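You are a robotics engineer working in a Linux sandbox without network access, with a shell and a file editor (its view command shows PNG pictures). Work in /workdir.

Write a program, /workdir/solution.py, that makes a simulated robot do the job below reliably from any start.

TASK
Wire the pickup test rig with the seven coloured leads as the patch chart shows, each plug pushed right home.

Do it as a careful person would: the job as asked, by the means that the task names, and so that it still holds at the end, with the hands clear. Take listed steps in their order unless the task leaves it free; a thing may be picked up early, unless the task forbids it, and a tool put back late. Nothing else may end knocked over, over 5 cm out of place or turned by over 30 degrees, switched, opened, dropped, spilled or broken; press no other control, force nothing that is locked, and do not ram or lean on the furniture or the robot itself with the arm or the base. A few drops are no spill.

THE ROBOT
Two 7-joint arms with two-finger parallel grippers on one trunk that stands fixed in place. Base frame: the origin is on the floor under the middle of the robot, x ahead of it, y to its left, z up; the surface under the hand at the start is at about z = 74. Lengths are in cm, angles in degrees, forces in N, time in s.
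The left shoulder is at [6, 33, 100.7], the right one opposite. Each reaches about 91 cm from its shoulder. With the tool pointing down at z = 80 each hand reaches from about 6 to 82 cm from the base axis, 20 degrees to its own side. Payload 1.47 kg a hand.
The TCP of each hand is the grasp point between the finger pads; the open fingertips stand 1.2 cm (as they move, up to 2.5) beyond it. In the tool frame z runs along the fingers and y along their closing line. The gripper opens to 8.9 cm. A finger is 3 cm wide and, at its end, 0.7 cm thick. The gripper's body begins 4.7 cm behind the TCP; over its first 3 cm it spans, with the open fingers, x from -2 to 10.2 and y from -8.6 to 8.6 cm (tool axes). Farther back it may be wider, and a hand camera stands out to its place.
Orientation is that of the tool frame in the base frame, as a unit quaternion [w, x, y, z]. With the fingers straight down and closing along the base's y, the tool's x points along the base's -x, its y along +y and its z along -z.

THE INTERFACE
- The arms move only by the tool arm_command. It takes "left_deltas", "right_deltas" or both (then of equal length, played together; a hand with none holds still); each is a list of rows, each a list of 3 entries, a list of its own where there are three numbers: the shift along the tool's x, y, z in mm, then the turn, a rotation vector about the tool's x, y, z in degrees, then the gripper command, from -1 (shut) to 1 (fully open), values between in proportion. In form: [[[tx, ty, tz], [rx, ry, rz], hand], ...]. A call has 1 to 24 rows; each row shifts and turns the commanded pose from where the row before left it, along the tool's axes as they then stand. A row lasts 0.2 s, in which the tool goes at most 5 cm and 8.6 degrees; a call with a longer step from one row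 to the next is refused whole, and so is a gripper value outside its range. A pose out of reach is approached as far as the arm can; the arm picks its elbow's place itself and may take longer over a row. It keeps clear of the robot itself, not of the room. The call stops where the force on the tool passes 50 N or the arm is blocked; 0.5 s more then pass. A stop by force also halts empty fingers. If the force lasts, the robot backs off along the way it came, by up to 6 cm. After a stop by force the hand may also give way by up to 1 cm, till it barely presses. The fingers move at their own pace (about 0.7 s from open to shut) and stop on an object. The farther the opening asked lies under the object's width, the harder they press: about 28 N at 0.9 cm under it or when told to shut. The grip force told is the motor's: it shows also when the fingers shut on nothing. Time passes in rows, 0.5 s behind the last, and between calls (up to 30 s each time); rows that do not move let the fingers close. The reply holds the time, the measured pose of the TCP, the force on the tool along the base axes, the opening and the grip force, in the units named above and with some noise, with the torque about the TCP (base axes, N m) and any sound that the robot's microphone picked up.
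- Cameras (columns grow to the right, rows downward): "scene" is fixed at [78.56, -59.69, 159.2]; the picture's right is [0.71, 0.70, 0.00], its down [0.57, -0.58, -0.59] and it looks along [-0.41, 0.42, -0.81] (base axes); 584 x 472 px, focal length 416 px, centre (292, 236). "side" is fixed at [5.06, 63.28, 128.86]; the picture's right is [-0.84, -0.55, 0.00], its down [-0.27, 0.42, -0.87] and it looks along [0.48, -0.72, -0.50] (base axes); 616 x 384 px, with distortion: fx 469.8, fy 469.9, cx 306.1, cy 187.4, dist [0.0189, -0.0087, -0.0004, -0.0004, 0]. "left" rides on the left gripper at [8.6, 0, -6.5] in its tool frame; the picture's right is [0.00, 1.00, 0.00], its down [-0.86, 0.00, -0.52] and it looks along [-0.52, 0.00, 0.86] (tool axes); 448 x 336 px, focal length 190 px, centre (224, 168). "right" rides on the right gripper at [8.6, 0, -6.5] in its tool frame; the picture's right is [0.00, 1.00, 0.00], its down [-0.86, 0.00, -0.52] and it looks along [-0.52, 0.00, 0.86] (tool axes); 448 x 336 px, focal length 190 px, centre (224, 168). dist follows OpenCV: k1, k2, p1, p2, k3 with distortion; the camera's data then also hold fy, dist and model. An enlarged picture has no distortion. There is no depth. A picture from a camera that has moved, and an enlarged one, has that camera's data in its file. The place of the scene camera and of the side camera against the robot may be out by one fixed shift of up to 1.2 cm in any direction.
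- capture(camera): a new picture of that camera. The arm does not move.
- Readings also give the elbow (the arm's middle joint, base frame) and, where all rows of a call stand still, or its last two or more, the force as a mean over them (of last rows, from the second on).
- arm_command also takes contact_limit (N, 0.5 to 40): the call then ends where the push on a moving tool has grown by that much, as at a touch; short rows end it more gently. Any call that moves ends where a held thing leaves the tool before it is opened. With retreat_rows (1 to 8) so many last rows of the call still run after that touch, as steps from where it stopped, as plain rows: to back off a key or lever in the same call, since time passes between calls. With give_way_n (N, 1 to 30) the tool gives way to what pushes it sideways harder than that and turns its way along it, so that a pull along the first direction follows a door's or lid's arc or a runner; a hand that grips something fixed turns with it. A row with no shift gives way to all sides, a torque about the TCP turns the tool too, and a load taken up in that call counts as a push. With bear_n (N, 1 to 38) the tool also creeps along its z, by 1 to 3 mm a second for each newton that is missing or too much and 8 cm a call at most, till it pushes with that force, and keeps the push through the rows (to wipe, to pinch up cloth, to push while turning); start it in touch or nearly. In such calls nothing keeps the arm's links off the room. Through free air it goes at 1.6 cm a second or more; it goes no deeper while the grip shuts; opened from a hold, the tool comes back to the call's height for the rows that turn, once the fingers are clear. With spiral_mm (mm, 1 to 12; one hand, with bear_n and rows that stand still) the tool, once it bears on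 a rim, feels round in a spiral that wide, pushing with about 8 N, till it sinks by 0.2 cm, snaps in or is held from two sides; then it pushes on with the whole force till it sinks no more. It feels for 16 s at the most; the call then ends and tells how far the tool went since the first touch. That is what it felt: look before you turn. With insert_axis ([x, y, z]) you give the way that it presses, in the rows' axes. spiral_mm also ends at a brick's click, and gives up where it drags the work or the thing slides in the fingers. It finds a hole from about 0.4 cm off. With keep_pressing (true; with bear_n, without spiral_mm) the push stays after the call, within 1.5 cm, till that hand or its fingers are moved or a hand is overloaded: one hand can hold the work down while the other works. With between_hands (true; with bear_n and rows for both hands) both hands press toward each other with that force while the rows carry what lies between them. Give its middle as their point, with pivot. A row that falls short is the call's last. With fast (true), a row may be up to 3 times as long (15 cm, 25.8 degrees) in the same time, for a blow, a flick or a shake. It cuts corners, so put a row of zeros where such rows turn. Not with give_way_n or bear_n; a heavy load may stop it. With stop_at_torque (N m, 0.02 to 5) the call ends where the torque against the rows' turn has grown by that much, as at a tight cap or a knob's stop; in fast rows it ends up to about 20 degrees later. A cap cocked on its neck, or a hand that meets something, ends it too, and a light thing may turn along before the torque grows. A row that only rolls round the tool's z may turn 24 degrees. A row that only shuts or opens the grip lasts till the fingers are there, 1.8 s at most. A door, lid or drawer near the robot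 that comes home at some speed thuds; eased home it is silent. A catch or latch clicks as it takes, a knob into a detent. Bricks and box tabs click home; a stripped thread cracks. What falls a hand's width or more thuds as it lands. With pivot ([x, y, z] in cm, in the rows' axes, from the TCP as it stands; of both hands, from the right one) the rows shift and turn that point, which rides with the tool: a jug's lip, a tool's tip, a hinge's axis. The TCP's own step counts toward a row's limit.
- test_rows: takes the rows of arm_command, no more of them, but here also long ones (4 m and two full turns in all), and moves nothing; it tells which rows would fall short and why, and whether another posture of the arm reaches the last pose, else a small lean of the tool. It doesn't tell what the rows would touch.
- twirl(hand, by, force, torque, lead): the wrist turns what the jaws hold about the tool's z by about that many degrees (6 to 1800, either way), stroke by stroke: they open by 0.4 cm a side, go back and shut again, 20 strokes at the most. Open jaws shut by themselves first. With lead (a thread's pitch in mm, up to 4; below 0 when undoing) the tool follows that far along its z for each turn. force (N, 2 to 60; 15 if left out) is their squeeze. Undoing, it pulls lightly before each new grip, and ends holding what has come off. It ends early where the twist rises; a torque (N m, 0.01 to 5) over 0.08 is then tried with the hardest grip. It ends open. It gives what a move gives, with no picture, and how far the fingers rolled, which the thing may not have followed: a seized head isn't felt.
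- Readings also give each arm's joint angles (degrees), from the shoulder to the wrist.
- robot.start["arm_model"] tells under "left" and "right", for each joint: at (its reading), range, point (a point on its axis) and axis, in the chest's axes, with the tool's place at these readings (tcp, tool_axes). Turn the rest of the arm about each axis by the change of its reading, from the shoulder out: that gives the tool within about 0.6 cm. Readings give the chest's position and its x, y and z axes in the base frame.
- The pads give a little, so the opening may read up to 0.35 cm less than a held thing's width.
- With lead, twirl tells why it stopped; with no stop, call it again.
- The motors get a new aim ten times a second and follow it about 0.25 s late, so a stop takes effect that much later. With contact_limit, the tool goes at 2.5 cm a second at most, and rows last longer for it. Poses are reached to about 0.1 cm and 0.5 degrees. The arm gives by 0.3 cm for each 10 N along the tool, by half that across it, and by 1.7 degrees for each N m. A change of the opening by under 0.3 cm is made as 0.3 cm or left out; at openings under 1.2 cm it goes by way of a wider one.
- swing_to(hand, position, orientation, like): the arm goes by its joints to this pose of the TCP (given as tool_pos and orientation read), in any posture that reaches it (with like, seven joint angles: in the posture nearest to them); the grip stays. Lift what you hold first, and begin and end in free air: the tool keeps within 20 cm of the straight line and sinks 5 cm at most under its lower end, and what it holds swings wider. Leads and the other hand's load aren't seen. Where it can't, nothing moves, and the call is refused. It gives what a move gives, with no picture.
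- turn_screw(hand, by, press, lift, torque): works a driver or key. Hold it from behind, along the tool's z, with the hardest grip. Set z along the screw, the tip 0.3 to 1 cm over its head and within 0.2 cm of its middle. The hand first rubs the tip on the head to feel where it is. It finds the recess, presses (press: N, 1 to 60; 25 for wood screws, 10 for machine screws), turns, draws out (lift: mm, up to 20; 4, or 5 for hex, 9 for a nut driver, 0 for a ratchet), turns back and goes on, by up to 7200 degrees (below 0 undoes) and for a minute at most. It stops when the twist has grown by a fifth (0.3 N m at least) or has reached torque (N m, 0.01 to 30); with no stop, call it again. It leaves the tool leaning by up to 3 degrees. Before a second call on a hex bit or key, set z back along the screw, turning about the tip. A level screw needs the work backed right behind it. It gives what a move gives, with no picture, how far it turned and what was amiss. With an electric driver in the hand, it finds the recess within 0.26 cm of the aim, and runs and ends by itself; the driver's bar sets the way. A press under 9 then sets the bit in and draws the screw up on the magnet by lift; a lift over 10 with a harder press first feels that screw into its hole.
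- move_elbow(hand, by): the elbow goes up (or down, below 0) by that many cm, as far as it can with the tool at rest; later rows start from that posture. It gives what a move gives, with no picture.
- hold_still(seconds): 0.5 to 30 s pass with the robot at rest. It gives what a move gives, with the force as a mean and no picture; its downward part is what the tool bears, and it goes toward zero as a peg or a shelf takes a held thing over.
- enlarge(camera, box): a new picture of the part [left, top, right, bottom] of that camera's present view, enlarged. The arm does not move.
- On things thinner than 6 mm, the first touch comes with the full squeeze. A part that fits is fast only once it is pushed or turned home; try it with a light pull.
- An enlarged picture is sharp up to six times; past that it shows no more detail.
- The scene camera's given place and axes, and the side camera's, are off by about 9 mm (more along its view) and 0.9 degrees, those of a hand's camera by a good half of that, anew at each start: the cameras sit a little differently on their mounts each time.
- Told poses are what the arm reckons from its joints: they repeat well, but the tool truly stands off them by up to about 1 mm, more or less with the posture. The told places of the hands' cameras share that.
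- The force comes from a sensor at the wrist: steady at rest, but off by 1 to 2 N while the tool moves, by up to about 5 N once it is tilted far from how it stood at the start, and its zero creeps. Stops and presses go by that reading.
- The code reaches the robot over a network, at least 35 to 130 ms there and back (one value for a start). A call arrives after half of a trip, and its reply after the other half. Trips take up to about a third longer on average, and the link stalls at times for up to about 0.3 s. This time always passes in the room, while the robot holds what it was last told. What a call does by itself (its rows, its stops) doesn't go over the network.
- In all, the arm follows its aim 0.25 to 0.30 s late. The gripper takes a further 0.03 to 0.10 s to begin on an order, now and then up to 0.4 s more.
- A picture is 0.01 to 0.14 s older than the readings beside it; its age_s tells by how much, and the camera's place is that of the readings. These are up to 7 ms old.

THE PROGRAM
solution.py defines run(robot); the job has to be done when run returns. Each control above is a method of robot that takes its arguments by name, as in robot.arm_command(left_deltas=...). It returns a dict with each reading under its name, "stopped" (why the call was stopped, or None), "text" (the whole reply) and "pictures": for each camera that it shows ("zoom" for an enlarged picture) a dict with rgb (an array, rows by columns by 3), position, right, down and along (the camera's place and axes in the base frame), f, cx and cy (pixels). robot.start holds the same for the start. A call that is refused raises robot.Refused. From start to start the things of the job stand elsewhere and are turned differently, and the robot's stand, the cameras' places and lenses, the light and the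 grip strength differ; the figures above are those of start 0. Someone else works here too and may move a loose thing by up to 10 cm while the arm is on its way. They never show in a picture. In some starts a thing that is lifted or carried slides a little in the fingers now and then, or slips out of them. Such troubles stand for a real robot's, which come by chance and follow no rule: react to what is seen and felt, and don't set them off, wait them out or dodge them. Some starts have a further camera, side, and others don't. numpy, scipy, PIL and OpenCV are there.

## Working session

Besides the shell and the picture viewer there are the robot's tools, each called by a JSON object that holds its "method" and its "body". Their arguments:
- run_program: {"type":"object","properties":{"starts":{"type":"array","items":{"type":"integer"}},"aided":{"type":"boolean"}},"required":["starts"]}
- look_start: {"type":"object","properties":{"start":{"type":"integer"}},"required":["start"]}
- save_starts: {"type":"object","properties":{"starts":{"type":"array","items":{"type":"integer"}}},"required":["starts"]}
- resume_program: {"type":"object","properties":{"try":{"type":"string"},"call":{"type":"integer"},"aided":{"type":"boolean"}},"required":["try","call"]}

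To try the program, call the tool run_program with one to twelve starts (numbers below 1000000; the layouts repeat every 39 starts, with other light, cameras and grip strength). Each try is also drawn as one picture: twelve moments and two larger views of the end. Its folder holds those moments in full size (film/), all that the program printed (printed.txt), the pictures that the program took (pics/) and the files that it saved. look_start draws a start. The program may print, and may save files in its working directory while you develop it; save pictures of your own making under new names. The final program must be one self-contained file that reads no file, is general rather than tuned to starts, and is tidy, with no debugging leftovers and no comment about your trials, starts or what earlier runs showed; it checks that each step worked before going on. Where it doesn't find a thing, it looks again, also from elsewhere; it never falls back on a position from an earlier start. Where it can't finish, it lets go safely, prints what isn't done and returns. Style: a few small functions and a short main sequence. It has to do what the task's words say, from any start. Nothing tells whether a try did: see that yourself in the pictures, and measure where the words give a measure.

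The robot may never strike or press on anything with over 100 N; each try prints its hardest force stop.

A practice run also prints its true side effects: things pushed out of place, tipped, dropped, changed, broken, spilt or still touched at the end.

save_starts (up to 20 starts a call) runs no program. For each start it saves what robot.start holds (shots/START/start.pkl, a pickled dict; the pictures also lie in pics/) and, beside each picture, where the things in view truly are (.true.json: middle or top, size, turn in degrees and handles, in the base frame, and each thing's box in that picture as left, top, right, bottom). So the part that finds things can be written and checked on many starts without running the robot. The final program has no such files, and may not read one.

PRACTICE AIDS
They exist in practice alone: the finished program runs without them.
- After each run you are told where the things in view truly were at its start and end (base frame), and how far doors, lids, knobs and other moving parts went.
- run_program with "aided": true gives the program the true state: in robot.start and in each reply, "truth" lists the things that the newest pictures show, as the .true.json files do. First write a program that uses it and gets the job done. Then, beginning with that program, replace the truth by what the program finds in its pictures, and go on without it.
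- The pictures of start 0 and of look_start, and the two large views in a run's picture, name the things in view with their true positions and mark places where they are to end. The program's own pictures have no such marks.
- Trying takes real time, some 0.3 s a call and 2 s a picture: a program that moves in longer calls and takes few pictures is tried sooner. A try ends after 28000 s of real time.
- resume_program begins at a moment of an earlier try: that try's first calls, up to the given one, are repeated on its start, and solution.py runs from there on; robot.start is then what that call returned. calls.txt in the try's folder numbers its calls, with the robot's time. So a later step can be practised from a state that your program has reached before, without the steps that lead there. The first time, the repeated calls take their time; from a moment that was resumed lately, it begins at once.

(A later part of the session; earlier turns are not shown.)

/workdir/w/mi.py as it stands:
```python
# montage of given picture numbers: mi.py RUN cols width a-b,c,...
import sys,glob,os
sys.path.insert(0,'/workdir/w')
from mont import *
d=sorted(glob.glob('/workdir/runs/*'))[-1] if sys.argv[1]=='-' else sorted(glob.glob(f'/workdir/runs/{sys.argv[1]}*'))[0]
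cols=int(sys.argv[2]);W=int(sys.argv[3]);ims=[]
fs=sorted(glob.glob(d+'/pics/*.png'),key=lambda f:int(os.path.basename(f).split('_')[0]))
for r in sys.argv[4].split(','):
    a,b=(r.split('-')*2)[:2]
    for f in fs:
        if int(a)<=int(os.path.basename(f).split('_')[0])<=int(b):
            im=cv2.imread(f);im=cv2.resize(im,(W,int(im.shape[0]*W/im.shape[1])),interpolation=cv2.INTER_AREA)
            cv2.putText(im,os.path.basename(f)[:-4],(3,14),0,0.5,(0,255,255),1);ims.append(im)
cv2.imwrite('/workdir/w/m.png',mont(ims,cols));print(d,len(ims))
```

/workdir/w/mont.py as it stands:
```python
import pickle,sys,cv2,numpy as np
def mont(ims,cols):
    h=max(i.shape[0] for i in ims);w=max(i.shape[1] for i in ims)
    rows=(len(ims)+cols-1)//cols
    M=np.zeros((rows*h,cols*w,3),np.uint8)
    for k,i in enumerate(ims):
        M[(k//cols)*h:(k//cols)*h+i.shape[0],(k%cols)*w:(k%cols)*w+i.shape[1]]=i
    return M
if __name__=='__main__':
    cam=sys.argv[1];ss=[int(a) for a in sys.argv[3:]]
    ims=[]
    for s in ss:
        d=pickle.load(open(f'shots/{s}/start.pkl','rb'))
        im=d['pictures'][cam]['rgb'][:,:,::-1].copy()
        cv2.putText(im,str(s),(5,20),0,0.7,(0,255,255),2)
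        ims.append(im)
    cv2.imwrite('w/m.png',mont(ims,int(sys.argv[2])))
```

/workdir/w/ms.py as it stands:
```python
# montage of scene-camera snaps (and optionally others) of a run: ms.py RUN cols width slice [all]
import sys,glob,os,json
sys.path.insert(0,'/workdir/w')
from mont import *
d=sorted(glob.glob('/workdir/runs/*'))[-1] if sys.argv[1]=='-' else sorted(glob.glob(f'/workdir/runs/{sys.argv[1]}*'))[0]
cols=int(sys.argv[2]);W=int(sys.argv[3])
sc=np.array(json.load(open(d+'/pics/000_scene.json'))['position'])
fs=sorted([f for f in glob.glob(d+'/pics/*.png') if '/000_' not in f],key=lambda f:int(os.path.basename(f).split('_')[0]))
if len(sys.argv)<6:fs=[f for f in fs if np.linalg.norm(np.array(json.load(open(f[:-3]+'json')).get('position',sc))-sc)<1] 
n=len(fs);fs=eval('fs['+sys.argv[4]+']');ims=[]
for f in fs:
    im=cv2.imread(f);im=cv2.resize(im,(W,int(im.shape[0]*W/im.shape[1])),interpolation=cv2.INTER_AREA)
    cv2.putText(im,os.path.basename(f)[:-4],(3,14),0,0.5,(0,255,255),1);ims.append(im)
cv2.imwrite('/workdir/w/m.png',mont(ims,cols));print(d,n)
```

```bash
cd /workdir; cat runs/027_start21/log.txt; cat > w/lg.sh <<'E'
# compact log: lg.sh RUN
grep -v -e found -e refit -e '   ring' /workdir/runs/$1*/log.txt | sed -e 's/np.float64//g; s/  */ /g' | awk '/^ push/{printf "%s", " P" $2 ":" $3 ($NF=="snap"?"!":""); p=1; next} {if(p)print ""; p=0; print}' | cut -c1-${2:-170}
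E
sh w/lg.sh 027_start0
```

```text
   chart 0.49
   misses [np.float64(1.23), np.float64(0.25)]
   chart 0.61
   misses [np.float64(0.74), np.float64(0.74)]
   chart 0.49
   misses [np.float64(0.83), np.float64(0.19)]
   chart 0.55
   misses [np.float64(0.25), np.float64(0.99)]
   chart 0.45
   misses [np.float64(1.37), np.float64(0.27)]
 chart 0.64
 misses [(0.23), (0.25)]
[42.99 3.52 77.85] [ 0.18 0.03 -0.21] [ 0.16 0.05 -0.21] [('red', '3', 'A'), ('blue', '1', 'B'), ('yellow', '5', 'C'), ('green', '2', 'D'), ('white', '6', 'E'), ('orange'
red 3 64.1
 plugs [([-2.1, 8.2, -3.1], [0.99, -0.11, -0.0]), ([-1.3, 12.2, -3.1], [1.0, -0.04, 0.0])] costs []
 relay left 0 -0.2 -1.0 [-1.33 12.21 -3.14] [ 1. -0.04 0. ] [1. 0. 0.] [-0. -0. -1.]
 plugs [([-13.1, -2.1, -3.1], [0.18, 0.98, 0.0]), ([-9.7, -3.4, -3.1], [0.05, 1.0, 0.0])] costs [(0.7), (0.4), (0.4)]
 take 0.7 [-13.11 -2.1 -3.14] [ 0.14 0.81 -0.57] [-0.52 0. 2.65] 0.57 150 0 [80, 150]
 probes [0.15 0.1 0.32 0.16 0.15 0.29 0.3 0.16 0.16 0.16 0.17 0.14 0.19 0.14 0.17 0.16 0.17 0.15 0.17 0.19 0.18 0.19 0.31 0.2 0.19 0.21 0.22 0.23 0.39 0.24]
SETBACK the red plug does not find socket 3 [ 16.6 8.8 35.9 135.2 -57.3 49.6 -54.2]
 plugs [([-13.3, -2.0, -3.1], [0.15, 0.99, -0.0]), ([-8.9, -0.5, -3.1], [-0.14, 0.99, 0.0])] costs [(0.7), (0.4), (1.0)]
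 take 0.7 [-13.31 -1.97 -3.14] [ 0.12 0.81 -0.57] [-0.52 0. 2.65] 0.57 150 0 [81, 150]
 probes [0.48 0. ] [0.27 0.25 0.26 0.26 0.26 0.26 0.27 0.27 0.38 0.24 0.26 0.38 0.38 0.27 0.28 0.25 0.99]
 P14:-0.11 P17:-0.04 P19:-0.03 P21:-0.13 P16:-0.05 P20:-0.05 P24:-0.15 P28:-0.16
red A 449.8
 plugs [([-6.8, -4.3, -1.6], [-0.74, -0.42, -0.52]), ([-0.1, -7.2, 0.7], [0.62, -0.79, -0.02])] costs [(0.1), (0.1), (-0.2), (-0.2), (1.9), (0.5)]
 take 0.1 [-6.79 -4.27 -1.59] [-0.27 -0.38 -0.88] [-0.03 0. 2.3 ] 0.57 -90 -360 [-164, -179, 110, 38, -33, -90]
SETBACK the red plug sits badly in the fingers [ 10.7 3.5 35.6 123.6 -2.2 53.8 -133.7]
 plugs [([-6.7, -4.3, -1.7], [-0.73, -0.44, -0.52])] costs [(0.1), (0.2), (-0.2), (-0.1), (1.8), (0.6)]
 take 0.1 [-6.74 -4.31 -1.71] [-0.22 -0.56 -0.8 ] [-0.03 0. 2.3 ] 0.57 -90 -360 [-178, 169, 101, 32, -36, -90]
 probes [-0.22 0.17] [0.45 0.18 0.15 1.18]
 P14:-0.82 P17:-0.91 P19:-0.06!
again 3
 P16:-3.56 P20:-0.02 P24:0.0 P28:-0.01
blue 1 621.0
 plugs [([-7.8, -38.7, -3.1], [0.84, 0.54, -0.0]), ([-10.1, -35.2, -3.1], [0.83, 0.55, 0.0])] costs []
 relay right 0 -0.2 -1.0 [-10.11 -35.23 -3.14] [0.83 0.55 0. ] [1. 0. 0.] [-0. 0. -1.]
 plugs [([-12.9, 8.2, -3.1], [0.2, 0.98, -0.0]), ([-7.5, 4.3, -3.1], [0.35, 0.94, -0.0])] costs [(0.8), (0.7), (0.4)]
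 take 0.8 [-7.47 4.3 -3.14] [ 0.24 0.66 -0.71] [-0.33 0. 2.64] 0.71 150 0 [70, 150]
 probes [-0.12 0. ] [1.2]
 P14:-1.03 P17:-1.1!
blue B 780.5
 plugs [([-6.4, -1.9, -1.7], [-0.63, 0.64, -0.43])] costs [(0.9), (0.9), (0.6), (0.8), (2.2), (1.1)]
 why [6, 2, -2] of 8 [162, 162, 167, -166, -139, -112, -90, -90, -90]
 why [6, 2, -2] of 8 [162, 162, 168, -161, -130, -100, -75, -75, -75]
 why [7, 2, -2] of 8 [162, 162, 167, -170, -147, -124, -105, -105, -105]
 why [6, -2, -2] of 8 [148, 148, 154, -175, -145, -114, -90, -90, -90]
 why [6, -2, -2] of 8 [148, 148, 155, -171, -137, -102, -75, -75, -75]
 why [7, -2, -2] of 8 [148, 148, 154, -180, -153, -126, -105, -105, -105]
 why [6, -2, -2] of 8 [159, 159, 164, -168, -140, -112, -90, -90, -90]
 why [7, -2, -2] of 8 [159, 159, 164, -172, -148, -124, -105, -105, -105]
 take 0.6 [-6.4 -1.92 -1.7 ] [ 0.04 0.61 -0.79] [0.1 0. 2.22] 0.71 -120 0 [159, 163, -177, -157, -136, -120]
 probes [0.18 0.17] [-0.12 -0.12 0.15 -0.12 -0.12 0.09 -0.11 -0.11 0.08 -0.11 -0.12 0.92]
 P14:-0.93 P17:-1.07!
yellow 5 892.5
 plugs [([19.7, -49.1, -3.1], [-1.0, 0.02, 0.0]), ([19.7, -44.9, -3.1], [-1.0, 0.02, 0.0])] costs []
 relay right 0 1.5 -1.0 [ 19.69 -49.07 -3.14] [-1. 0.02 0. ] [-1. 0. 0.] [-0. -0. -1.]
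 plugs [([-13.0, -12.2, -3.1], [0.19, 0.98, -0.0]), ([-6.1, -16.5, -3.1], [0.45, 0.89, 0.0])] costs [(0.7), (0.4)]
 take 0.7 [-13.02 -12.18 -3.14] [ 0.15 0.81 -0.57] [-0.52 0. 2.65] 0.57 150 0 [79, 150]
 probes [-0.72 0. ] [0.11 0.06 0.04 0.14 0.22 0.08 0.21 0.14 0.06 0.45 0.22 0.11 0.1 0.75]
 P14:-0.17 P17:-0.04 P19:-0.03 P21:-0.2 P16:-0.31 P20:-1.23 P24:-3.41 P28:-0.01
yellow C 1118.4
 plugs [([-6.8, -17.2, -3.1], [-0.31, 0.95, 0.0]), ([-0.7, -23.0, 0.8], [-0.85, -0.47, 0.23])] costs []
SETBACK no hand can take the yellow lead None
 plugs [([-6.9, -17.1, -3.1], [-0.31, 0.95, -0.0]), ([-0.8, -22.9, 0.8], [-0.84, -0.47, 0.26])] costs []
SETBACK no hand can take the yellow lead None
 plugs [([-6.9, -17.1, -3.1], [-0.31, 0.95, -0.0]), ([-0.8, -22.9, 0.9], [-0.84, -0.46, 0.28])] costs []
SETBACK no hand can take the yellow lead None
 plugs [([-6.9, -17.1, -3.1], [-0.31, 0.95, -0.0]), ([-0.8, -22.9, 0.8], [-0.84, -0.47, 0.26])] costs []
SETBACK no hand can take the yellow lead None
 plugs [([-6.9, -17.1, -3.1], [-0.31, 0.95, -0.0]), ([-0.8, -22.9, 0.9], [-0.84, -0.47, 0.27])] costs []
SETBACK no hand can take the yellow lead None
GIVEN UP yellow C
again 5
 P16:-3.5 P20:-0.01 P24:0.0 P28:-0.01
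green 2 1246.5
 plugs [([-4.7, 20.5, -3.1], [0.95, 0.31, 0.0]), ([-3.6, 17.8, -3.1], [0.92, 0.39, 0.0])] costs []
 relay left 0 -0.1 -1.0 [-4.71 20.48 -3.14] [0.95 0.31 0. ] [0.94 0. 0.34] [ 0.32 0.11 -0.94]
 touched [-0.05 0. 0.21]
 plugs [([-12.9, 2.0, -3.1], [-0.24, 0.97, 0.0]), ([-10.7, 2.4, -3.1], [0.32, 0.95, -0.0])] costs [(2.0), (1.7), (1.5), (1.4)]
 take 2.0 [-10.74 2.37 -3.14] [ 0.26 0.78 -0.57] [-0.52 0. 2.65] 0.57 150 0 [72, 150]
 off [-0.03 -0.22 0.28] 0.7 stopped in row 6 (right hand): the force on the tool passed its limit at 50 N (the readings are from after the stop); the commanded pose is no
SETBACK the right hand did not get there: stopped in row 6 (right hand): the force on the tool passed its limit at 50 N (the readings are from after the stop); the comman
 plugs [([-12.7, 2.1, -3.1], [-0.24, 0.97, -0.0]), ([-10.6, 2.3, -3.1], [0.32, 0.95, -0.0])] costs [(1.7), (1.5), (1.4), (1.4)]
 take 1.7 [-10.63 2.34 -3.14] [ 0.26 0.78 -0.57] [-0.52 0. 2.65] 0.57 150 0 [71, 150]
 touched [-0.35 -1.04 0.82]
 off [-0.05 -0.08 -0.59] 0.2 stopped in row 3 (right hand): the held thing left the tool; the commanded pose is now the measured one [ 20.8 9.8 27.3 151. 150.9 34.6 -171.
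SETBACK the right hand did not get there: stopped in row 3 (right hand): the held thing left the tool; the commanded pose is now the measured one [ 20.8 9.8 27.3 151. 150
 plugs [([-12.5, 2.6, -3.1], [-0.23, 0.97, -0.0]), ([-10.6, 2.4, -3.1], [0.39, 0.92, -0.0])] costs []
 relay right 0 5.5 -1.0 [-12.51 2.64 -3.14] [-0.23 0.97 -0. ] [ 0.94 0. -0.34] [ 0.08 -0.33 -0.94]
 touched [-0.11 0.28 0.68]
SETBACK the green plug is not in the fingers [ 20.7 35. 49.6 110.8 -40.1 69.2 -11.4]
 plugs [([-12.6, 2.7, -3.1], [-0.22, 0.98, -0.0]), ([-10.6, 2.4, -3.1], [0.41, 0.91, -0.0])] costs [(1.4), (1.4), (1.7), (1.5)]
 take 1.4 [-10.55 2.44 -3.14] [ 0.34 0.75 -0.57] [-0.52 0. 2.65] 0.57 150 0 [66, 150]
 touched [-0.48 -1.01 0.75]
 off [ 0. -0.04 -0.31] 0.0 stopped in row 3 (right hand): the held thing left the tool; the commanded pose is now the measured one [ 46. 8.1 4.9 151.8 158.9 35.7 -172.8]
SETBACK the right hand did not get there: stopped in row 3 (right hand): the held thing left the tool; the commanded pose is now the measured one [ 46. 8.1 4.9 151.8 158.
GIVEN UP green 2
white 6 1446.1
 plugs [([8.1, 21.5, -3.1], [-0.99, 0.13, 0.0]), ([8.8, 25.7, -3.1], [-0.99, 0.14, 0.0])] costs []
 relay left 0 -0.1 -1.0 [ 8.12 21.54 -3.14] [-0.99 0.13 0. ] [-0.94 0. 0.34] [-0.34 0.04 -0.94]
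 plugs [([-14.7, -18.5, -3.1], [-0.44, 0.9, -0.0]), ([-12.7, -17.6, -3.1], [0.26, 0.97, -0.0])] costs [(1.4), (1.4), (2.0), (1.4)]
 take 1.4 [-14.73 -18.53 -3.14] [-0.36 0.74 -0.57] [-0.52 0. 2.65] 0.57 150 0 [116, 150]
SETBACK the white plug is not in the fingers [ 10. 8.9 -7.6 152.7 57.3 64.4 -160.9]
 plugs [([-14.0, -16.0, -2.7], [-0.06, 1.0, 0.0]), ([-15.9, -17.4, -3.1], [-0.78, 0.63, 0.0])] costs [(1.4), (1.6), (1.4)]
 take 1.4 [-15.89 -17.36 -3.14] [-0.55 0.45 -0.71] [-0.33 0. 2.64] 0.71 150 0 [141, 150]
 touched [0.08 0.05 0.03]
SETBACK the white plug is not in the fingers [ 11.8 8.1 3.3 146.3 39.9 62.1 -157.2]
SETBACK the white lead is not in sight [-20.9 -57.6 -52.3 167.8 19.1 28.7 -81.8]
GIVEN UP white 6
orange 4 1738.4
 plugs [([4.0, -52.4, -3.1], [1.0, -0.09, -0.0]), ([3.6, -56.5, -3.1], [1.0, -0.08, -0.0])] costs []
 relay right 0 -0.2 -1.0 [ 3.96 -52.35 -3.14] [ 1. -0.09 -0. ] [1. 0. 0.] [-0. -0. -1.]
 plugs [([-13.2, -7.1, -3.1], [0.35, 0.94, -0.0])] costs []
 relay right 0 0.4 0.0 [-13.21 -7.06 -3.14] [ 0.35 0.94 -0. ] [1. 0. 0.] [-0. 0. -1.]
 touched [0.01 0.08 0.25]
 plugs [([-10.7, -6.9, -3.1], [0.4, 0.92, -0.0])] costs []
 relay right 0 -0.2 0.0 [-10.73 -6.88 -3.14] [ 0.4 0.92 -0. ] [1. 0. 0.] [-0. 0. -1.]
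 touched [0.06 0.02 0.18]
 plugs [([-10.7, -6.9, -3.1], [0.31, 0.95, -0.0])] costs []
 relay right 0 -0.2 0.0 [-10.7 -6.94 -3.14] [ 0.31 0.95 -0. ] [1. 0. 0.] [-0. 0. -1.]
 touched [ 0.08 -0.01 0.21]
 plugs [([-11.3, -6.9, -3.1], [0.28, 0.96, -0.0]), ([-8.7, -10.3, -3.1], [0.37, 0.93, -0.0])] costs [(0.7), (0.4), (0.7), (0.4)]
 take 0.7 [ -8.68 -10.33 -3.14] [ 0.3 0.76 -0.57] [-0.52 0. 2.65] 0.57 150 0 [68, 150]
 touched [-0.08 -0.21 0.21]
 probes [-0.32 0. ] [0.2 0.84]
 P14:-0.24 P17:-0.07 P19:-0.3 P21:-1.42 P16:-0.49!
orange F 2004.5
 plugs [([-8.3, -15.1, -2.1], [-0.5, 0.81, -0.32])] costs [(-0.2), (0.7), (-0.4), (0.6), (2.2), (2.1)]
 why [6, -1, -2] of 8 [134, 134, 141, 175, -151, -117, -90, -90, -90]
 why [6, -1, -2] of 8 [134, 134, 142, 180, -143, -105, -75, -75, -75]
 why [6, -1, -2] of 8 [134, 134, 140, 171, -159, -129, -105, -105, -105]
 why [6, 2, -2] of 8 [148, 148, 154, -176, -145, -115, -90, -90, -90]
 why [5, 2, -2] of 8 [148, 148, 154, -171, -137, -103, -75, -75, -75]
 why [6, 2, -2] of 8 [148, 148, 153, 180, -153, -127, -105, -105, -105]
 why [6, -2, -2] of 8 [133, 133, 139, 174, -152, -118, -90, -90, -90]
 why [6, -2, -2] of 8 [133, 133, 140, 178, -144, -106, -75, -75, -75]
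 why [6, -2, -2] of 8 [133, 133, 139, 169, -160, -130, -105, -105, -105]
 why [6, -1, -2] of 8 [144, 144, 150, -178, -147, -115, -90, -90, -90]
 why [5, -1, -2] of 8 [144, 144, 151, -174, -139, -103, -75, -75, -75]
 why [6, -1, -2] of 8 [144, 144, 150, 177, -155, -127, -105, -105, -105]
 take 2.2 [ -8.28 -15.14 -2.06] [ 0.06 0.84 -0.53] [-0.52 0. 2.65] 0.57 -90 360 [162, 167, -166, -139, -112, -90]
 probes [-0.02 0.17] [0.2 0.13 0.18 0.27 0.14 1.21]
 P14:-0.85 P17:-0.73 P19:-0.51!
purple OUT 2109.5
 plugs [([15.4, 12.8, -3.1], [-0.93, 0.36, 0.0]), ([13.9, 8.9, -3.1], [-0.94, 0.35, 0.0])] costs []
 relay left 0 0.5 -1.0 [13.89 8.9 -3.14] [-0.94 0.35 0. ] [-1. 0. 0.] [-0. -0. -1.]
 plugs [([-9.8, -21.4, -3.1], [-0.12, 0.99, 0.0]), ([-12.9, -22.3, -3.1], [0.21, 0.98, 0.0])] costs [(0.7), (1.4), (0.4)]
 take 0.7 [-12.86 -22.32 -3.14] [ 0.17 0.8 -0.57] [-0.52 0. 2.65] 0.57 150 0 [78, 150]
 probes [-0.12 0. ] [1.21]
 P14:-0.91 P17:-0.88 P19:-0.2!
purple IN 2228.7
 plugs [([-7.9, -22.8, -3.1], [-0.4, 0.92, -0.0])] costs []
 relay right 0 1.4 0.0 [ -7.87 -22.75 -3.14] [-0.4 0.92 -0. ] [1. 0. 0.] [-0. -0. -1.]
 touched [0.05 0.04 0.27]
 plugs [([-8.7, -27.9, -3.1], [-0.63, 0.77, 0.0])] costs []
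 relay right 0 -0.2 0.0 [ -8.66 -27.87 -3.14] [-0.63 0.77 0. ] [1. 0. 0.] [-0. -0. -1.]
 plugs [([-12.6, -22.7, -3.1], [-0.53, 0.85, 0.0])] costs []
 relay right 0 4.1 0.0 [-12.62 -22.72 -3.14] [-0.53 0.85 0. ] [1. 0. 0.] [-0. -0. -1.]
 touched [0.08 0.02 0.23]
 plugs [([-9.8, -34.0, -3.1], [-0.78, 0.63, 0.0])] costs [(1.2), (0.9)]
 take 1.2 [ -9.76 -34.01 -3.14] [-0.64 0.51 -0.57] [-0.52 0. 2.65] 0.57 -90 360 [141, 148, 180, -148, -116, -90]
 probes [-0.22 0.17] [-0.05 -0.05 -0.03 0.88]
 P14:-1.0 P17:-0.77 P19:-0.46!
END 9 {'5', '3'} 2442.3
```

```bash
cd /workdir && python3 w/ms.py 027_start0 5 390 0:25
```

```text
/workdir/runs/027_start0 37
```

View /workdir/w/m.png

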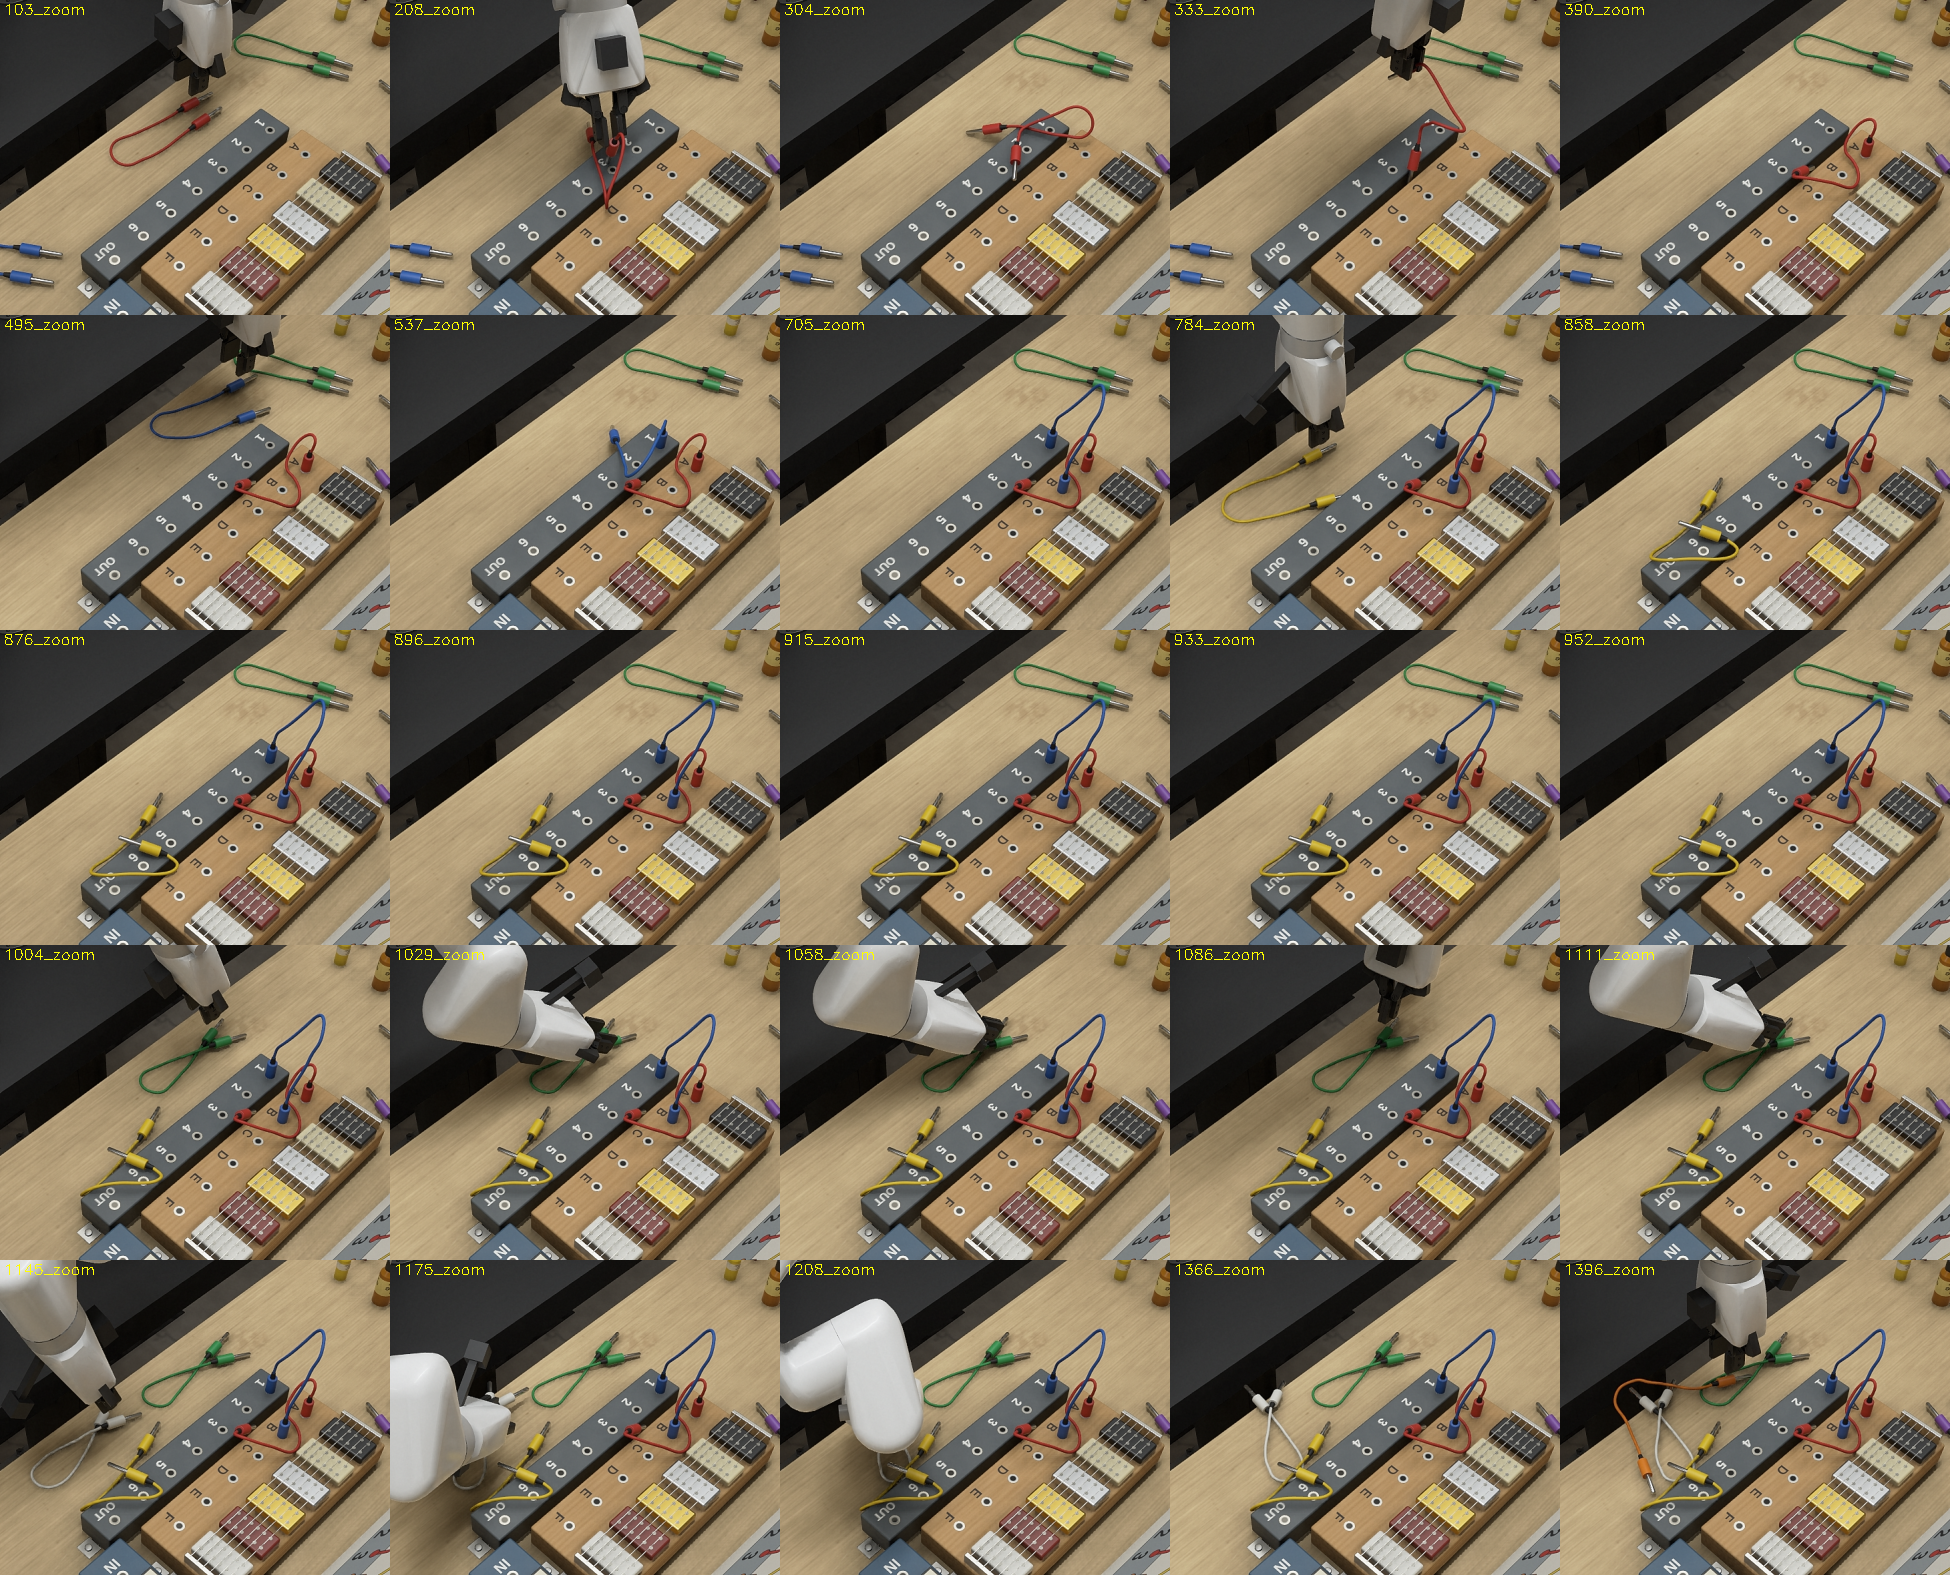

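```bash
cd /workdir && grep -e '   ring' -e probes -B1 runs/027_start0/log.txt | grep -e ring -e refit -e probes | cut -c1-110; ls runs/027_start0/pics/*.png | sed 's/.*\///;s/_zoom.png//' | sort -n | sed -n 18,62p | tr '\n' ' '
```

```text
   refit 0.29 [-0.   -0.01  0.14] [-0.  0.  0.]
   ring [ 0.24 -0.12 -0.  ] [ 13.   2.  39. 135. -50.  49. -64.]
   probes [0.15 0.1  0.32 0.16 0.15 0.29 0.3  0.16 0.16 0.16 0.17 0.14 0.19 0.14 0.17 0.16 0.17 0.15 0.17 0.19
   refit 0.36 [-0. -0. -0.] [ 0.  0. -0.]
   ring [ 0.25 -0.1   0.  ] [ 14.   2.  38. 135. -50.  50. -63.]
   probes [0.48 0.  ] [0.27 0.25 0.26 0.26 0.26 0.26 0.27 0.27 0.38 0.24 0.26 0.38 0.38 0.27 0.28 0.25 0.99]
   refit 0.33 [-0.   -0.14 -0.16] [ 0. -0.  0.]
   ring [-0.11 -0.11  0.  ] [ -2.  17.  36. 122.  40.  31.  88.]
   probes [-0.22  0.17] [0.45 0.18 0.15 1.18]
   refit 0.21 [ 0.   -0.03  0.14] [ 0. -0.  0.]
   ring [ 0.33 -0.07 -0.  ] [ 56.  18.   8. 116. -55.  64. -53.]
   probes [-0.12  0.  ] [1.2]
   refit 0.25 [-0.   -0.11  0.04] [0. 0. 0.]
   ring [-0.29 -0.25  0.  ] [ 126.  -50. -104.  135.  -97.   11. -144.]
   probes [0.18 0.17] [-0.12 -0.12  0.15 -0.12 -0.12  0.09 -0.11 -0.11  0.08 -0.11 -0.12  0.92]
   refit 0.29 [ 0.    0.01 -0.16] [0. 0. 0.]
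   ring [ 0.12 -0.16 -0.  ] [120. -44. -72. 148. -82.  78. -55.]
   probes [-0.72  0.  ] [0.11 0.06 0.04 0.14 0.22 0.08 0.21 0.14 0.06 0.45 0.22 0.11 0.1  0.75]
   refit 0.21 [ 0.   -0.02  0.1 ] [-0.  0.  0.]
   ring [ 0.09 -0.16 -0.  ] [136. -45. -78. 140. -81.  84. -51.]
   probes [-0.32  0.  ] [0.2  0.84]
   refit 0.27 [-0.   -0.15 -0.  ] [ 0. -0. -0.]
   ring [-0.09 -0.03 -0.  ] [-109.  -15.  103.  131.   57.   66.   50.]
   probes [-0.02  0.17] [0.2  0.13 0.18 0.27 0.14 1.21]
   refit 0.21 [-0.   -0.11 -0.05] [0. 0. 0.]
   ring [ 0.15 -0.12  0.  ] [ -19.  -32.   44.  166.  -22.   17. -106.]
   probes [-0.12  0.  ] [1.21]
   refit 0.2 [ 0.   -0.12 -0.05] [ 0.  0. -0.]
   ring [-0.24 -0.02  0.  ] [  94.  -20. -106.  130.   19.   54.   65.]
   probes [-0.22  0.17] [-0.05 -0.05 -0.03  0.88]
064 067 074 078 081 089 103 109 113 119 127 136 138 208 222 226 230 238 245 247 304 308 312 315 324 332 333 342 345 349 359 366 371 390 413 416 420 427 430 433 438 441 447 459 462 
```

```bash
cd /workdir && python3 w/mi.py 027_start0 4 480 127-138,238-247,324-332,359-371
```

```text
/workdir/runs/027_start0 11
```

View /workdir/w/m.png

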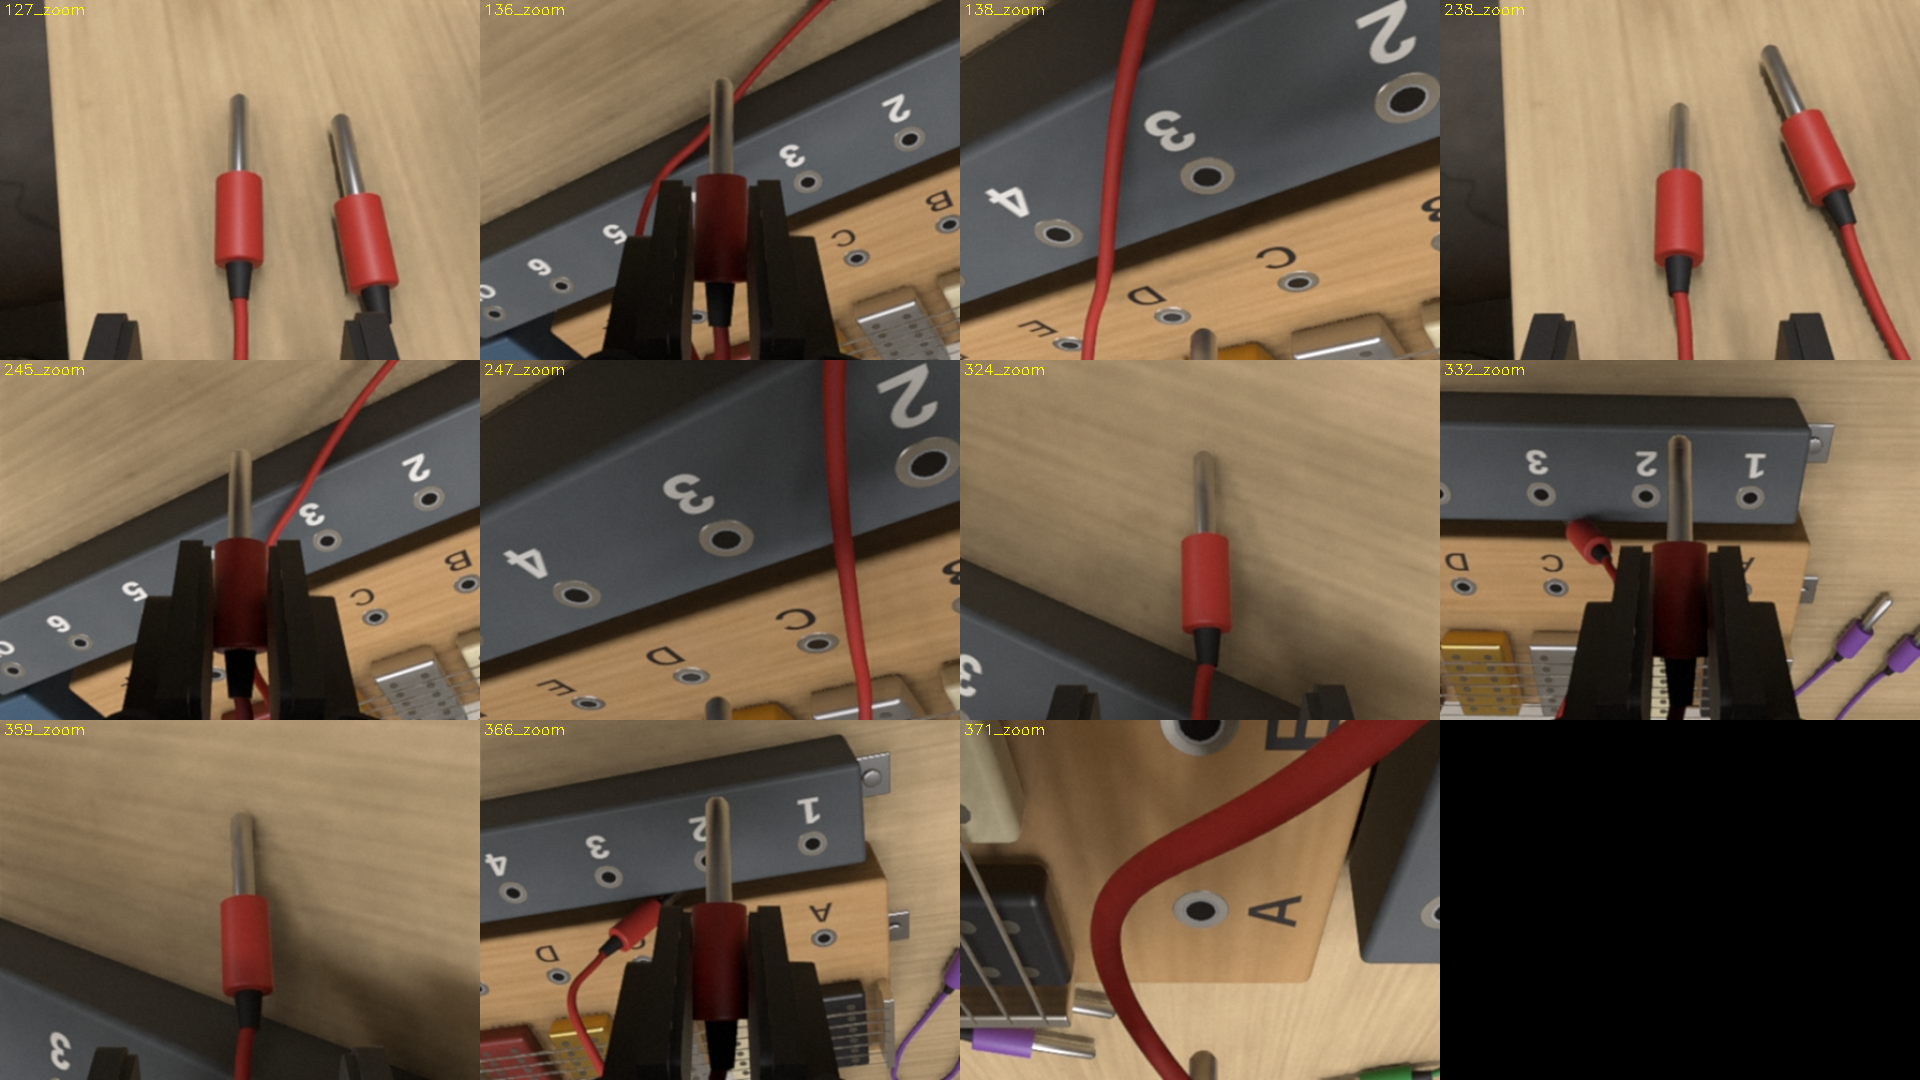

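```bash
cd /workdir && grep -B3 -e ' take' runs/027_start0/log.txt | grep -e found -e take | cut -c1-110 | head -40; sh w/lg.sh 027_start11 140 | grep -v why | head -90
```

```text
   found red 0.1 0.4 [29.87  1.44 74.7 ] [0.18 0.98 0.01]
   found red 0.1 0.42 [33.26  0.1  74.72] [0.05 1.   0.06]
 take 0.7 [-13.11  -2.1   -3.14] [ 0.14  0.81 -0.57] [-0.52  0.    2.65] 0.57 150 0 [80, 150]
   found red 0.1 0.38 [29.67  1.57 74.87] [ 0.15  0.97 -0.17]
   found red 0.11 0.41 [34.1   3.   74.68] [-0.14  0.99  0.06]
 take 0.7 [-13.31  -1.97  -3.14] [ 0.12  0.81 -0.57] [-0.52  0.    2.65] 0.57 150 0 [81, 150]
   found red 0.07 0.46 [36.19 -0.73 76.26] [-0.74 -0.42 -0.52]
   found red 0.19 0.42 [42.86 -3.68 78.59] [ 0.62 -0.79 -0.02]
 take 0.1 [-6.79 -4.27 -1.59] [-0.27 -0.38 -0.88] [-0.03  0.    2.3 ] 0.57 -90 -360 [-164, -179, 110, 38, -33,
   found red 0.09 0.41 [36.25 -0.77 76.13] [-0.73 -0.44 -0.52]
 take 0.1 [-6.74 -4.31 -1.71] [-0.22 -0.56 -0.8 ] [-0.03  0.    2.3 ] 0.57 -90 -360 [-178, 169, 101, 32, -36, 
   found blue 0.07 0.33 [30.09 11.74 74.71] [ 0.2   0.98 -0.  ]
   found blue 0.1 0.36 [35.52  7.84 74.75] [ 0.35  0.94 -0.03]
 take 0.8 [-7.47  4.3  -3.14] [ 0.24  0.66 -0.71] [-0.33  0.    2.64] 0.71 150 0 [70, 150]
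 take 0.6 [-6.4  -1.92 -1.7 ] [ 0.04  0.61 -0.79] [0.1  0.   2.22] 0.71 -120 0 [159, 163, -177, -157, -136, -1
   found yellow 0.08 0.36 [29.95 -8.65 74.73] [ 0.19  0.98 -0.02]
   found yellow 0.15 0.38 [ 36.9  -12.96  74.71] [0.45 0.89 0.04]
 take 0.7 [-13.02 -12.18  -3.14] [ 0.15  0.81 -0.57] [-0.52  0.    2.65] 0.57 150 0 [79, 150]
   found yellow 0.07 0.41 [ 36.15 -13.65  74.66] [-0.31  0.95  0.01]
   found yellow 0.23 0.44 [ 42.28 -19.43  78.68] [-0.85 -0.47  0.23]
SETBACK no hand can take the yellow lead None
   found yellow 0.1 0.4 [ 36.1  -13.55  74.65] [-0.31  0.95 -0.05]
   found yellow 0.17 0.43 [ 42.2  -19.35  78.69] [-0.84 -0.47  0.26]
SETBACK no hand can take the yellow lead None
   found yellow 0.11 0.4 [ 36.08 -13.57  74.72] [-0.31  0.95 -0.05]
   found yellow 0.18 0.45 [ 42.16 -19.34  78.77] [-0.84 -0.46  0.28]
SETBACK no hand can take the yellow lead None
   found yellow 0.1 0.39 [ 36.09 -13.55  74.69] [-0.31  0.95 -0.05]
   found yellow 0.17 0.44 [ 42.21 -19.34  78.69] [-0.84 -0.47  0.26]
SETBACK no hand can take the yellow lead None
   found yellow 0.1 0.4 [ 36.09 -13.54  74.7 ] [-0.31  0.95 -0.05]
   found yellow 0.17 0.45 [ 42.19 -19.33  78.73] [-0.84 -0.47  0.27]
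SETBACK no hand can take the yellow lead None
   found green 0.15 0.52 [30.11  5.52 74.73] [-0.24  0.97  0.01]
   found green 0.26 0.57 [32.25  5.9  74.76] [ 0.31  0.94 -0.12]
 take 2.0 [-10.74   2.37  -3.14] [ 0.26  0.78 -0.57] [-0.52  0.    2.65] 0.57 150 0 [72, 150]
   found green 0.18 0.56 [30.3   5.63 74.62] [-0.24  0.97 -0.04]
   found green 0.27 0.62 [32.36  5.88 74.6 ] [ 0.32  0.94 -0.08]
 take 1.7 [-10.63   2.34  -3.14] [ 0.26  0.78 -0.57] [-0.52  0.    2.65] 0.57 150 0 [71, 150]
   found green 0.21 0.6 [30.43  6.22 74.69] [-0.22  0.98 -0.03]
 chart 0.54
 misses [(0.23), (0.29)]
[38.24 18.77 77.87] [ 0.19 0.05 -0.24] [ 0.18 0.04 -0.22] [('red', '3', 'A'), ('blue', '1', 'B'), ('yellow', '5', 'C'), ('green', '2', 'D'),
red 3 59.4
 plugs [([-2.3, 8.9, -3.1], [1.0, 0.09, 0.0]), ([-2.7, 13.1, -3.1], [1.0, 0.1, -0.0])] costs []
 relay left 0 -0.2 -1.0 [-2.71 13.07 -3.14] [ 1. 0.1 -0. ] [1. 0. 0.] [-0. 0. -1.]
 plugs [([-13.2, -2.4, -3.1], [0.18, 0.98, -0.0]), ([-10.6, -3.5, -3.1], [-0.01, 1.0, 0.0])] costs [(1.3), (0.8), (1.3), (0.4)]
 take 1.3 [-13.24 -2.37 -3.14] [ 0.15 0.81 -0.57] [-0.52 0. 2.65] 0.57 150 0 [79, 150]
 probes [-0.02 0.17] [0.49 0.26 0.43 0.41 0.31 1.16]
 P14:-0.94 P17:-1.1!
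red A 214.8
 plugs [([-7.4, -3.8, -2.6], [-0.5, 0.84, -0.21])] costs [(0.7)]
 take 0.7 [-7.37 -3.83 -2.56] [-0.08 0.6 -0.8 ] [-0.12 0. 2.43] 0.71 -90 0 [131, 120, 65, 9, -46, -90]
 touched [ 0. -0.06 0.12]
 probes [-0.02 -0.17] [0.07 0.1 0.17 0.1 0.16 0.13 0.87]
 P14:-0.11 P17:-0.03 P19:-0.05 P21:-0.04 P16:-0.38 P20:-0.15 P24:-0.39 P28:-0.15
again A
 P16:-3.44 P20:-0.01 P24:0.0 P28:0.0
blue 1 360.5
 plugs [([-3.9, -44.5, -3.1], [0.8, 0.6, 0.0]), ([-6.4, -41.2, -3.1], [0.8, 0.61, 0.0])] costs []
 relay right 0 -0.2 -1.0 [ -6.42 -41.22 -3.14] [0.8 0.61 0. ] [1. 0. 0.] [-0. 0. -1.]
 plugs [([-12.9, 8.1, -3.1], [0.17, 0.99, 0.0]), ([-4.3, 3.8, -3.1], [0.52, 0.85, -0.0])] costs [(0.7), (0.4)]
 take 0.7 [-12.93 8.06 -3.14] [ 0.14 0.81 -0.57] [-0.52 0. 2.65] 0.57 150 0 [80, 150]
 probes [0.18 0.17] [0.22 0.11 0.26 0.11 0.14 0.26 0.15 0.12 0.18 0.11 0.12 1.12]
 P14:-0.99 P17:-0.05 P19:-1.0!
blue B 563.5
 plugs [([-4.5, 3.8, -3.1], [-0.15, 0.99, -0.0])] costs []
SETBACK no hand can take the blue lead None
 plugs [([-4.5, 3.8, -3.1], [-0.14, 0.99, -0.0])] costs []
SETBACK no hand can take the blue lead None
 plugs [([-4.5, 3.8, -3.1], [-0.15, 0.99, -0.0])] costs []
SETBACK no hand can take the blue lead None
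 plugs [([-4.5, 3.8, -3.1], [-0.14, 0.99, -0.0])] costs []
SETBACK no hand can take the blue lead None
 plugs [([-4.5, 3.8, -3.1], [-0.15, 0.99, -0.0])] costs []
SETBACK no hand can take the blue lead None
GIVEN UP blue B
yellow 5 563.5
 plugs [([22.2, -47.8, -3.1], [-0.95, 0.31, 0.0]), ([23.4, -43.8, -3.1], [-0.95, 0.31, 0.0])] costs []
 relay right 0 -0.2 -1.0 [ 22.15 -47.79 -3.14] [-0.95 0.31 0. ] [1. 0. 0.] [-0. -0. -1.]
 plugs [([-12.7, -11.8, -3.1], [0.19, 0.98, -0.0]), ([-7.3, -15.2, -3.1], [0.28, 0.96, 0.0])] costs [(0.7), (0.4), (1.0)]
 take 0.7 [-12.72 -11.76 -3.14] [ 0.16 0.8 -0.57] [-0.52 0. 2.65] 0.57 150 0 [79, 150]
 touched [-0.06 -0.02 0.03]
 probes [0.28 0. ] [-0.06 -0.03 -0.02 -0.04 -0.02 -0.04 -0.01 -0.04 1.04]
 P14:-0.95 P17:-1.04!
yellow C 829.3
 plugs [([-4.9, -15.0, -3.1], [-0.18, 0.98, 0.0])] costs []
SETBACK no hand can take the yellow lead None
 plugs [([-4.9, -15.0, -3.1], [-0.17, 0.98, 0.0])] costs []
SETBACK no hand can take the yellow lead None
 plugs [([-4.9, -15.0, -3.1], [-0.17, 0.98, 0.0])] costs []
SETBACK no hand can take the yellow lead None
 plugs [([-4.9, -15.0, -3.1], [-0.17, 0.99, 0.0])] costs []
SETBACK no hand can take the yellow lead None
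 plugs [([-4.9, -15.0, -3.1], [-0.18, 0.98, 0.0])] costs []
SETBACK no hand can take the yellow lead None
GIVEN UP yellow C
green 2 921.1
 plugs [([-3.6, 21.5, -3.1], [0.97, 0.24, 0.0]), ([-2.6, 17.4, -3.1], [0.97, 0.23, 0.0])] costs []
 relay left 0 -0.1 -1.0 [-3.65 21.47 -3.14] [0.97 0.24 0. ] [0.94 0. 0.34] [ 0.33 0.08 -0.94]
 plugs [([-12.8, 3.0, -3.1], [0.2, 0.98, -0.0]), ([-10.1, 1.6, -3.1], [0.03, 1.0, -0.0])] costs [(0.4), (1.1), (0.7)]
 take 0.4 [-10.05 1.59 -3.14] [ 0.02 0.71 -0.71] [-0.33 0. 2.64] 0.71 150 0 [88, 150]
 probes [0.13 0.08 0.23 0.09 0.14 0.17 0.25 0.09 0.12 0.1 0.14 0.21 0.19 0.11 0.11 0.11 0.12 0.14 0.12 0.1 0.14 0.11 0.1 0.14 0.12 0.11 0.11
SETBACK the green plug does not find socket 2 [ 71.5 35.5 2.4 96.1 -48.1 70.8 -50. ]
 plugs [([-12.4, 1.7, -3.1], [0.37, 0.93, -0.0]), ([-9.5, 1.3, -3.1], [-0.24, 0.97, -0.0])] costs [(1.0), (0.7), (0.4)]
 take 1.0 [-9.5 1.31 -3.14] [-0.17 0.69 -0.71] [-0.33 0. 2.64] 0.71 150 0 [104, 150]
 probes [0.38 0.17] [0.13 0.12 0.15 0.13 0.11 0.13 0.12 0.12 0.38 0.14 0.11 0.26 0.14 0.14 0.12 0.13 0.25 0.8 ]
 P14:-0.5 P17:-0.02 P19:-0.01 P21:-0.7 P16:-0.22 P20:-1.05!
green D 1280.4
 plugs [([-8.1, -4.7, -2.4], [-0.37, 0.89, -0.27])] costs [(0.1), (0.9), (-0.4), (0.8)]
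 take 0.1 [-8.11 -4.69 -2.37] [-0.07 0.67 -0.74] [-0.03 0. 2.3 ] 0.57 -105 0 [125, 131, 164, -164, -131, -105]
 touched [ 0.02 -0.1 0.16]
 probes [-0.72 0. ] [-0.06 -0.03 0.64 0.05 0.14 0.07 0.15 0.09 0.11 0.26 0.66 0.11 0.15 0.72]
 P14:-0.19 P17:-0.21 P19:-0.47 P21:-1.37 P16:-2.57 P20:-0.87 P24:-0.01 P28:0.0
again D
 P16:-3.45 P20:-0.01 P24:0.0 P28:0.0
white 6 1449.5
 plugs [([10.1, 24.1, -3.1], [-0.98, -0.21, 0.0]), ([11.0, 20.0, -3.1], [-0.98, -0.22, 0.0])] costs []
 relay left 0 -0.2 -1.0 [11. 20.03 -3.14] [-0.98 -0.22 0. ] [1. 0. 0.] [-0. 0. -1.]
SETBACK the white plug has moved [-108.2 -52.9 93.2 129.4 61.3 65.1 142.5]
 plugs [([11.0, 20.0, -3.1], [-0.97, -0.23, 0.0]), ([10.1, 24.1, -3.1], [-0.98, -0.21, 0.0])] costs []
 relay left 0 -0.2 -1.0 [10.96 20.04 -3.14] [-0.97 -0.23 0. ] [1. 0. 0.] [-0. 0. -1.]
SETBACK the white plug has moved [-108.1 -58.1 91.3 129. 64.6 69.7 141.1]
 plugs [([11.0, 20.0, -3.1], [-0.98, -0.22, 0.0]), ([10.1, 24.1, -3.1], [-0.98, -0.21, 0.0])] costs []
 relay left 0 -0.2 -1.0 [10.98 20.04 -3.14] [-0.98 -0.22 0. ] [1. 0. 0.] [-0. 0. -1.]
SETBACK the white plug has moved [-108.4 -53.1 93.4 129. 61. 65.2 143. ]
 plugs [([11.0, 20.0, -3.1], [-0.98, -0.22, 0.0]), ([10.1, 24.1, -3.1], [-0.98, -0.21, 0.0])] costs []
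 relay left 0 -0.2 -1.0 [10.98 20.03 -3.14] [-0.98 -0.22 0. ] [1. 0. 0.] [-0. 0. -1.]
SETBACK the white plug has moved [-108.2 -53. 93.2 129.2 61.1 65.3 142.8]
 plugs [([11.0, 20.0, -3.1], [-0.98, -0.22, 0.0]), ([10.1, 24.1, -3.1], [-0.98, -0.21, 0.0])] costs []
```

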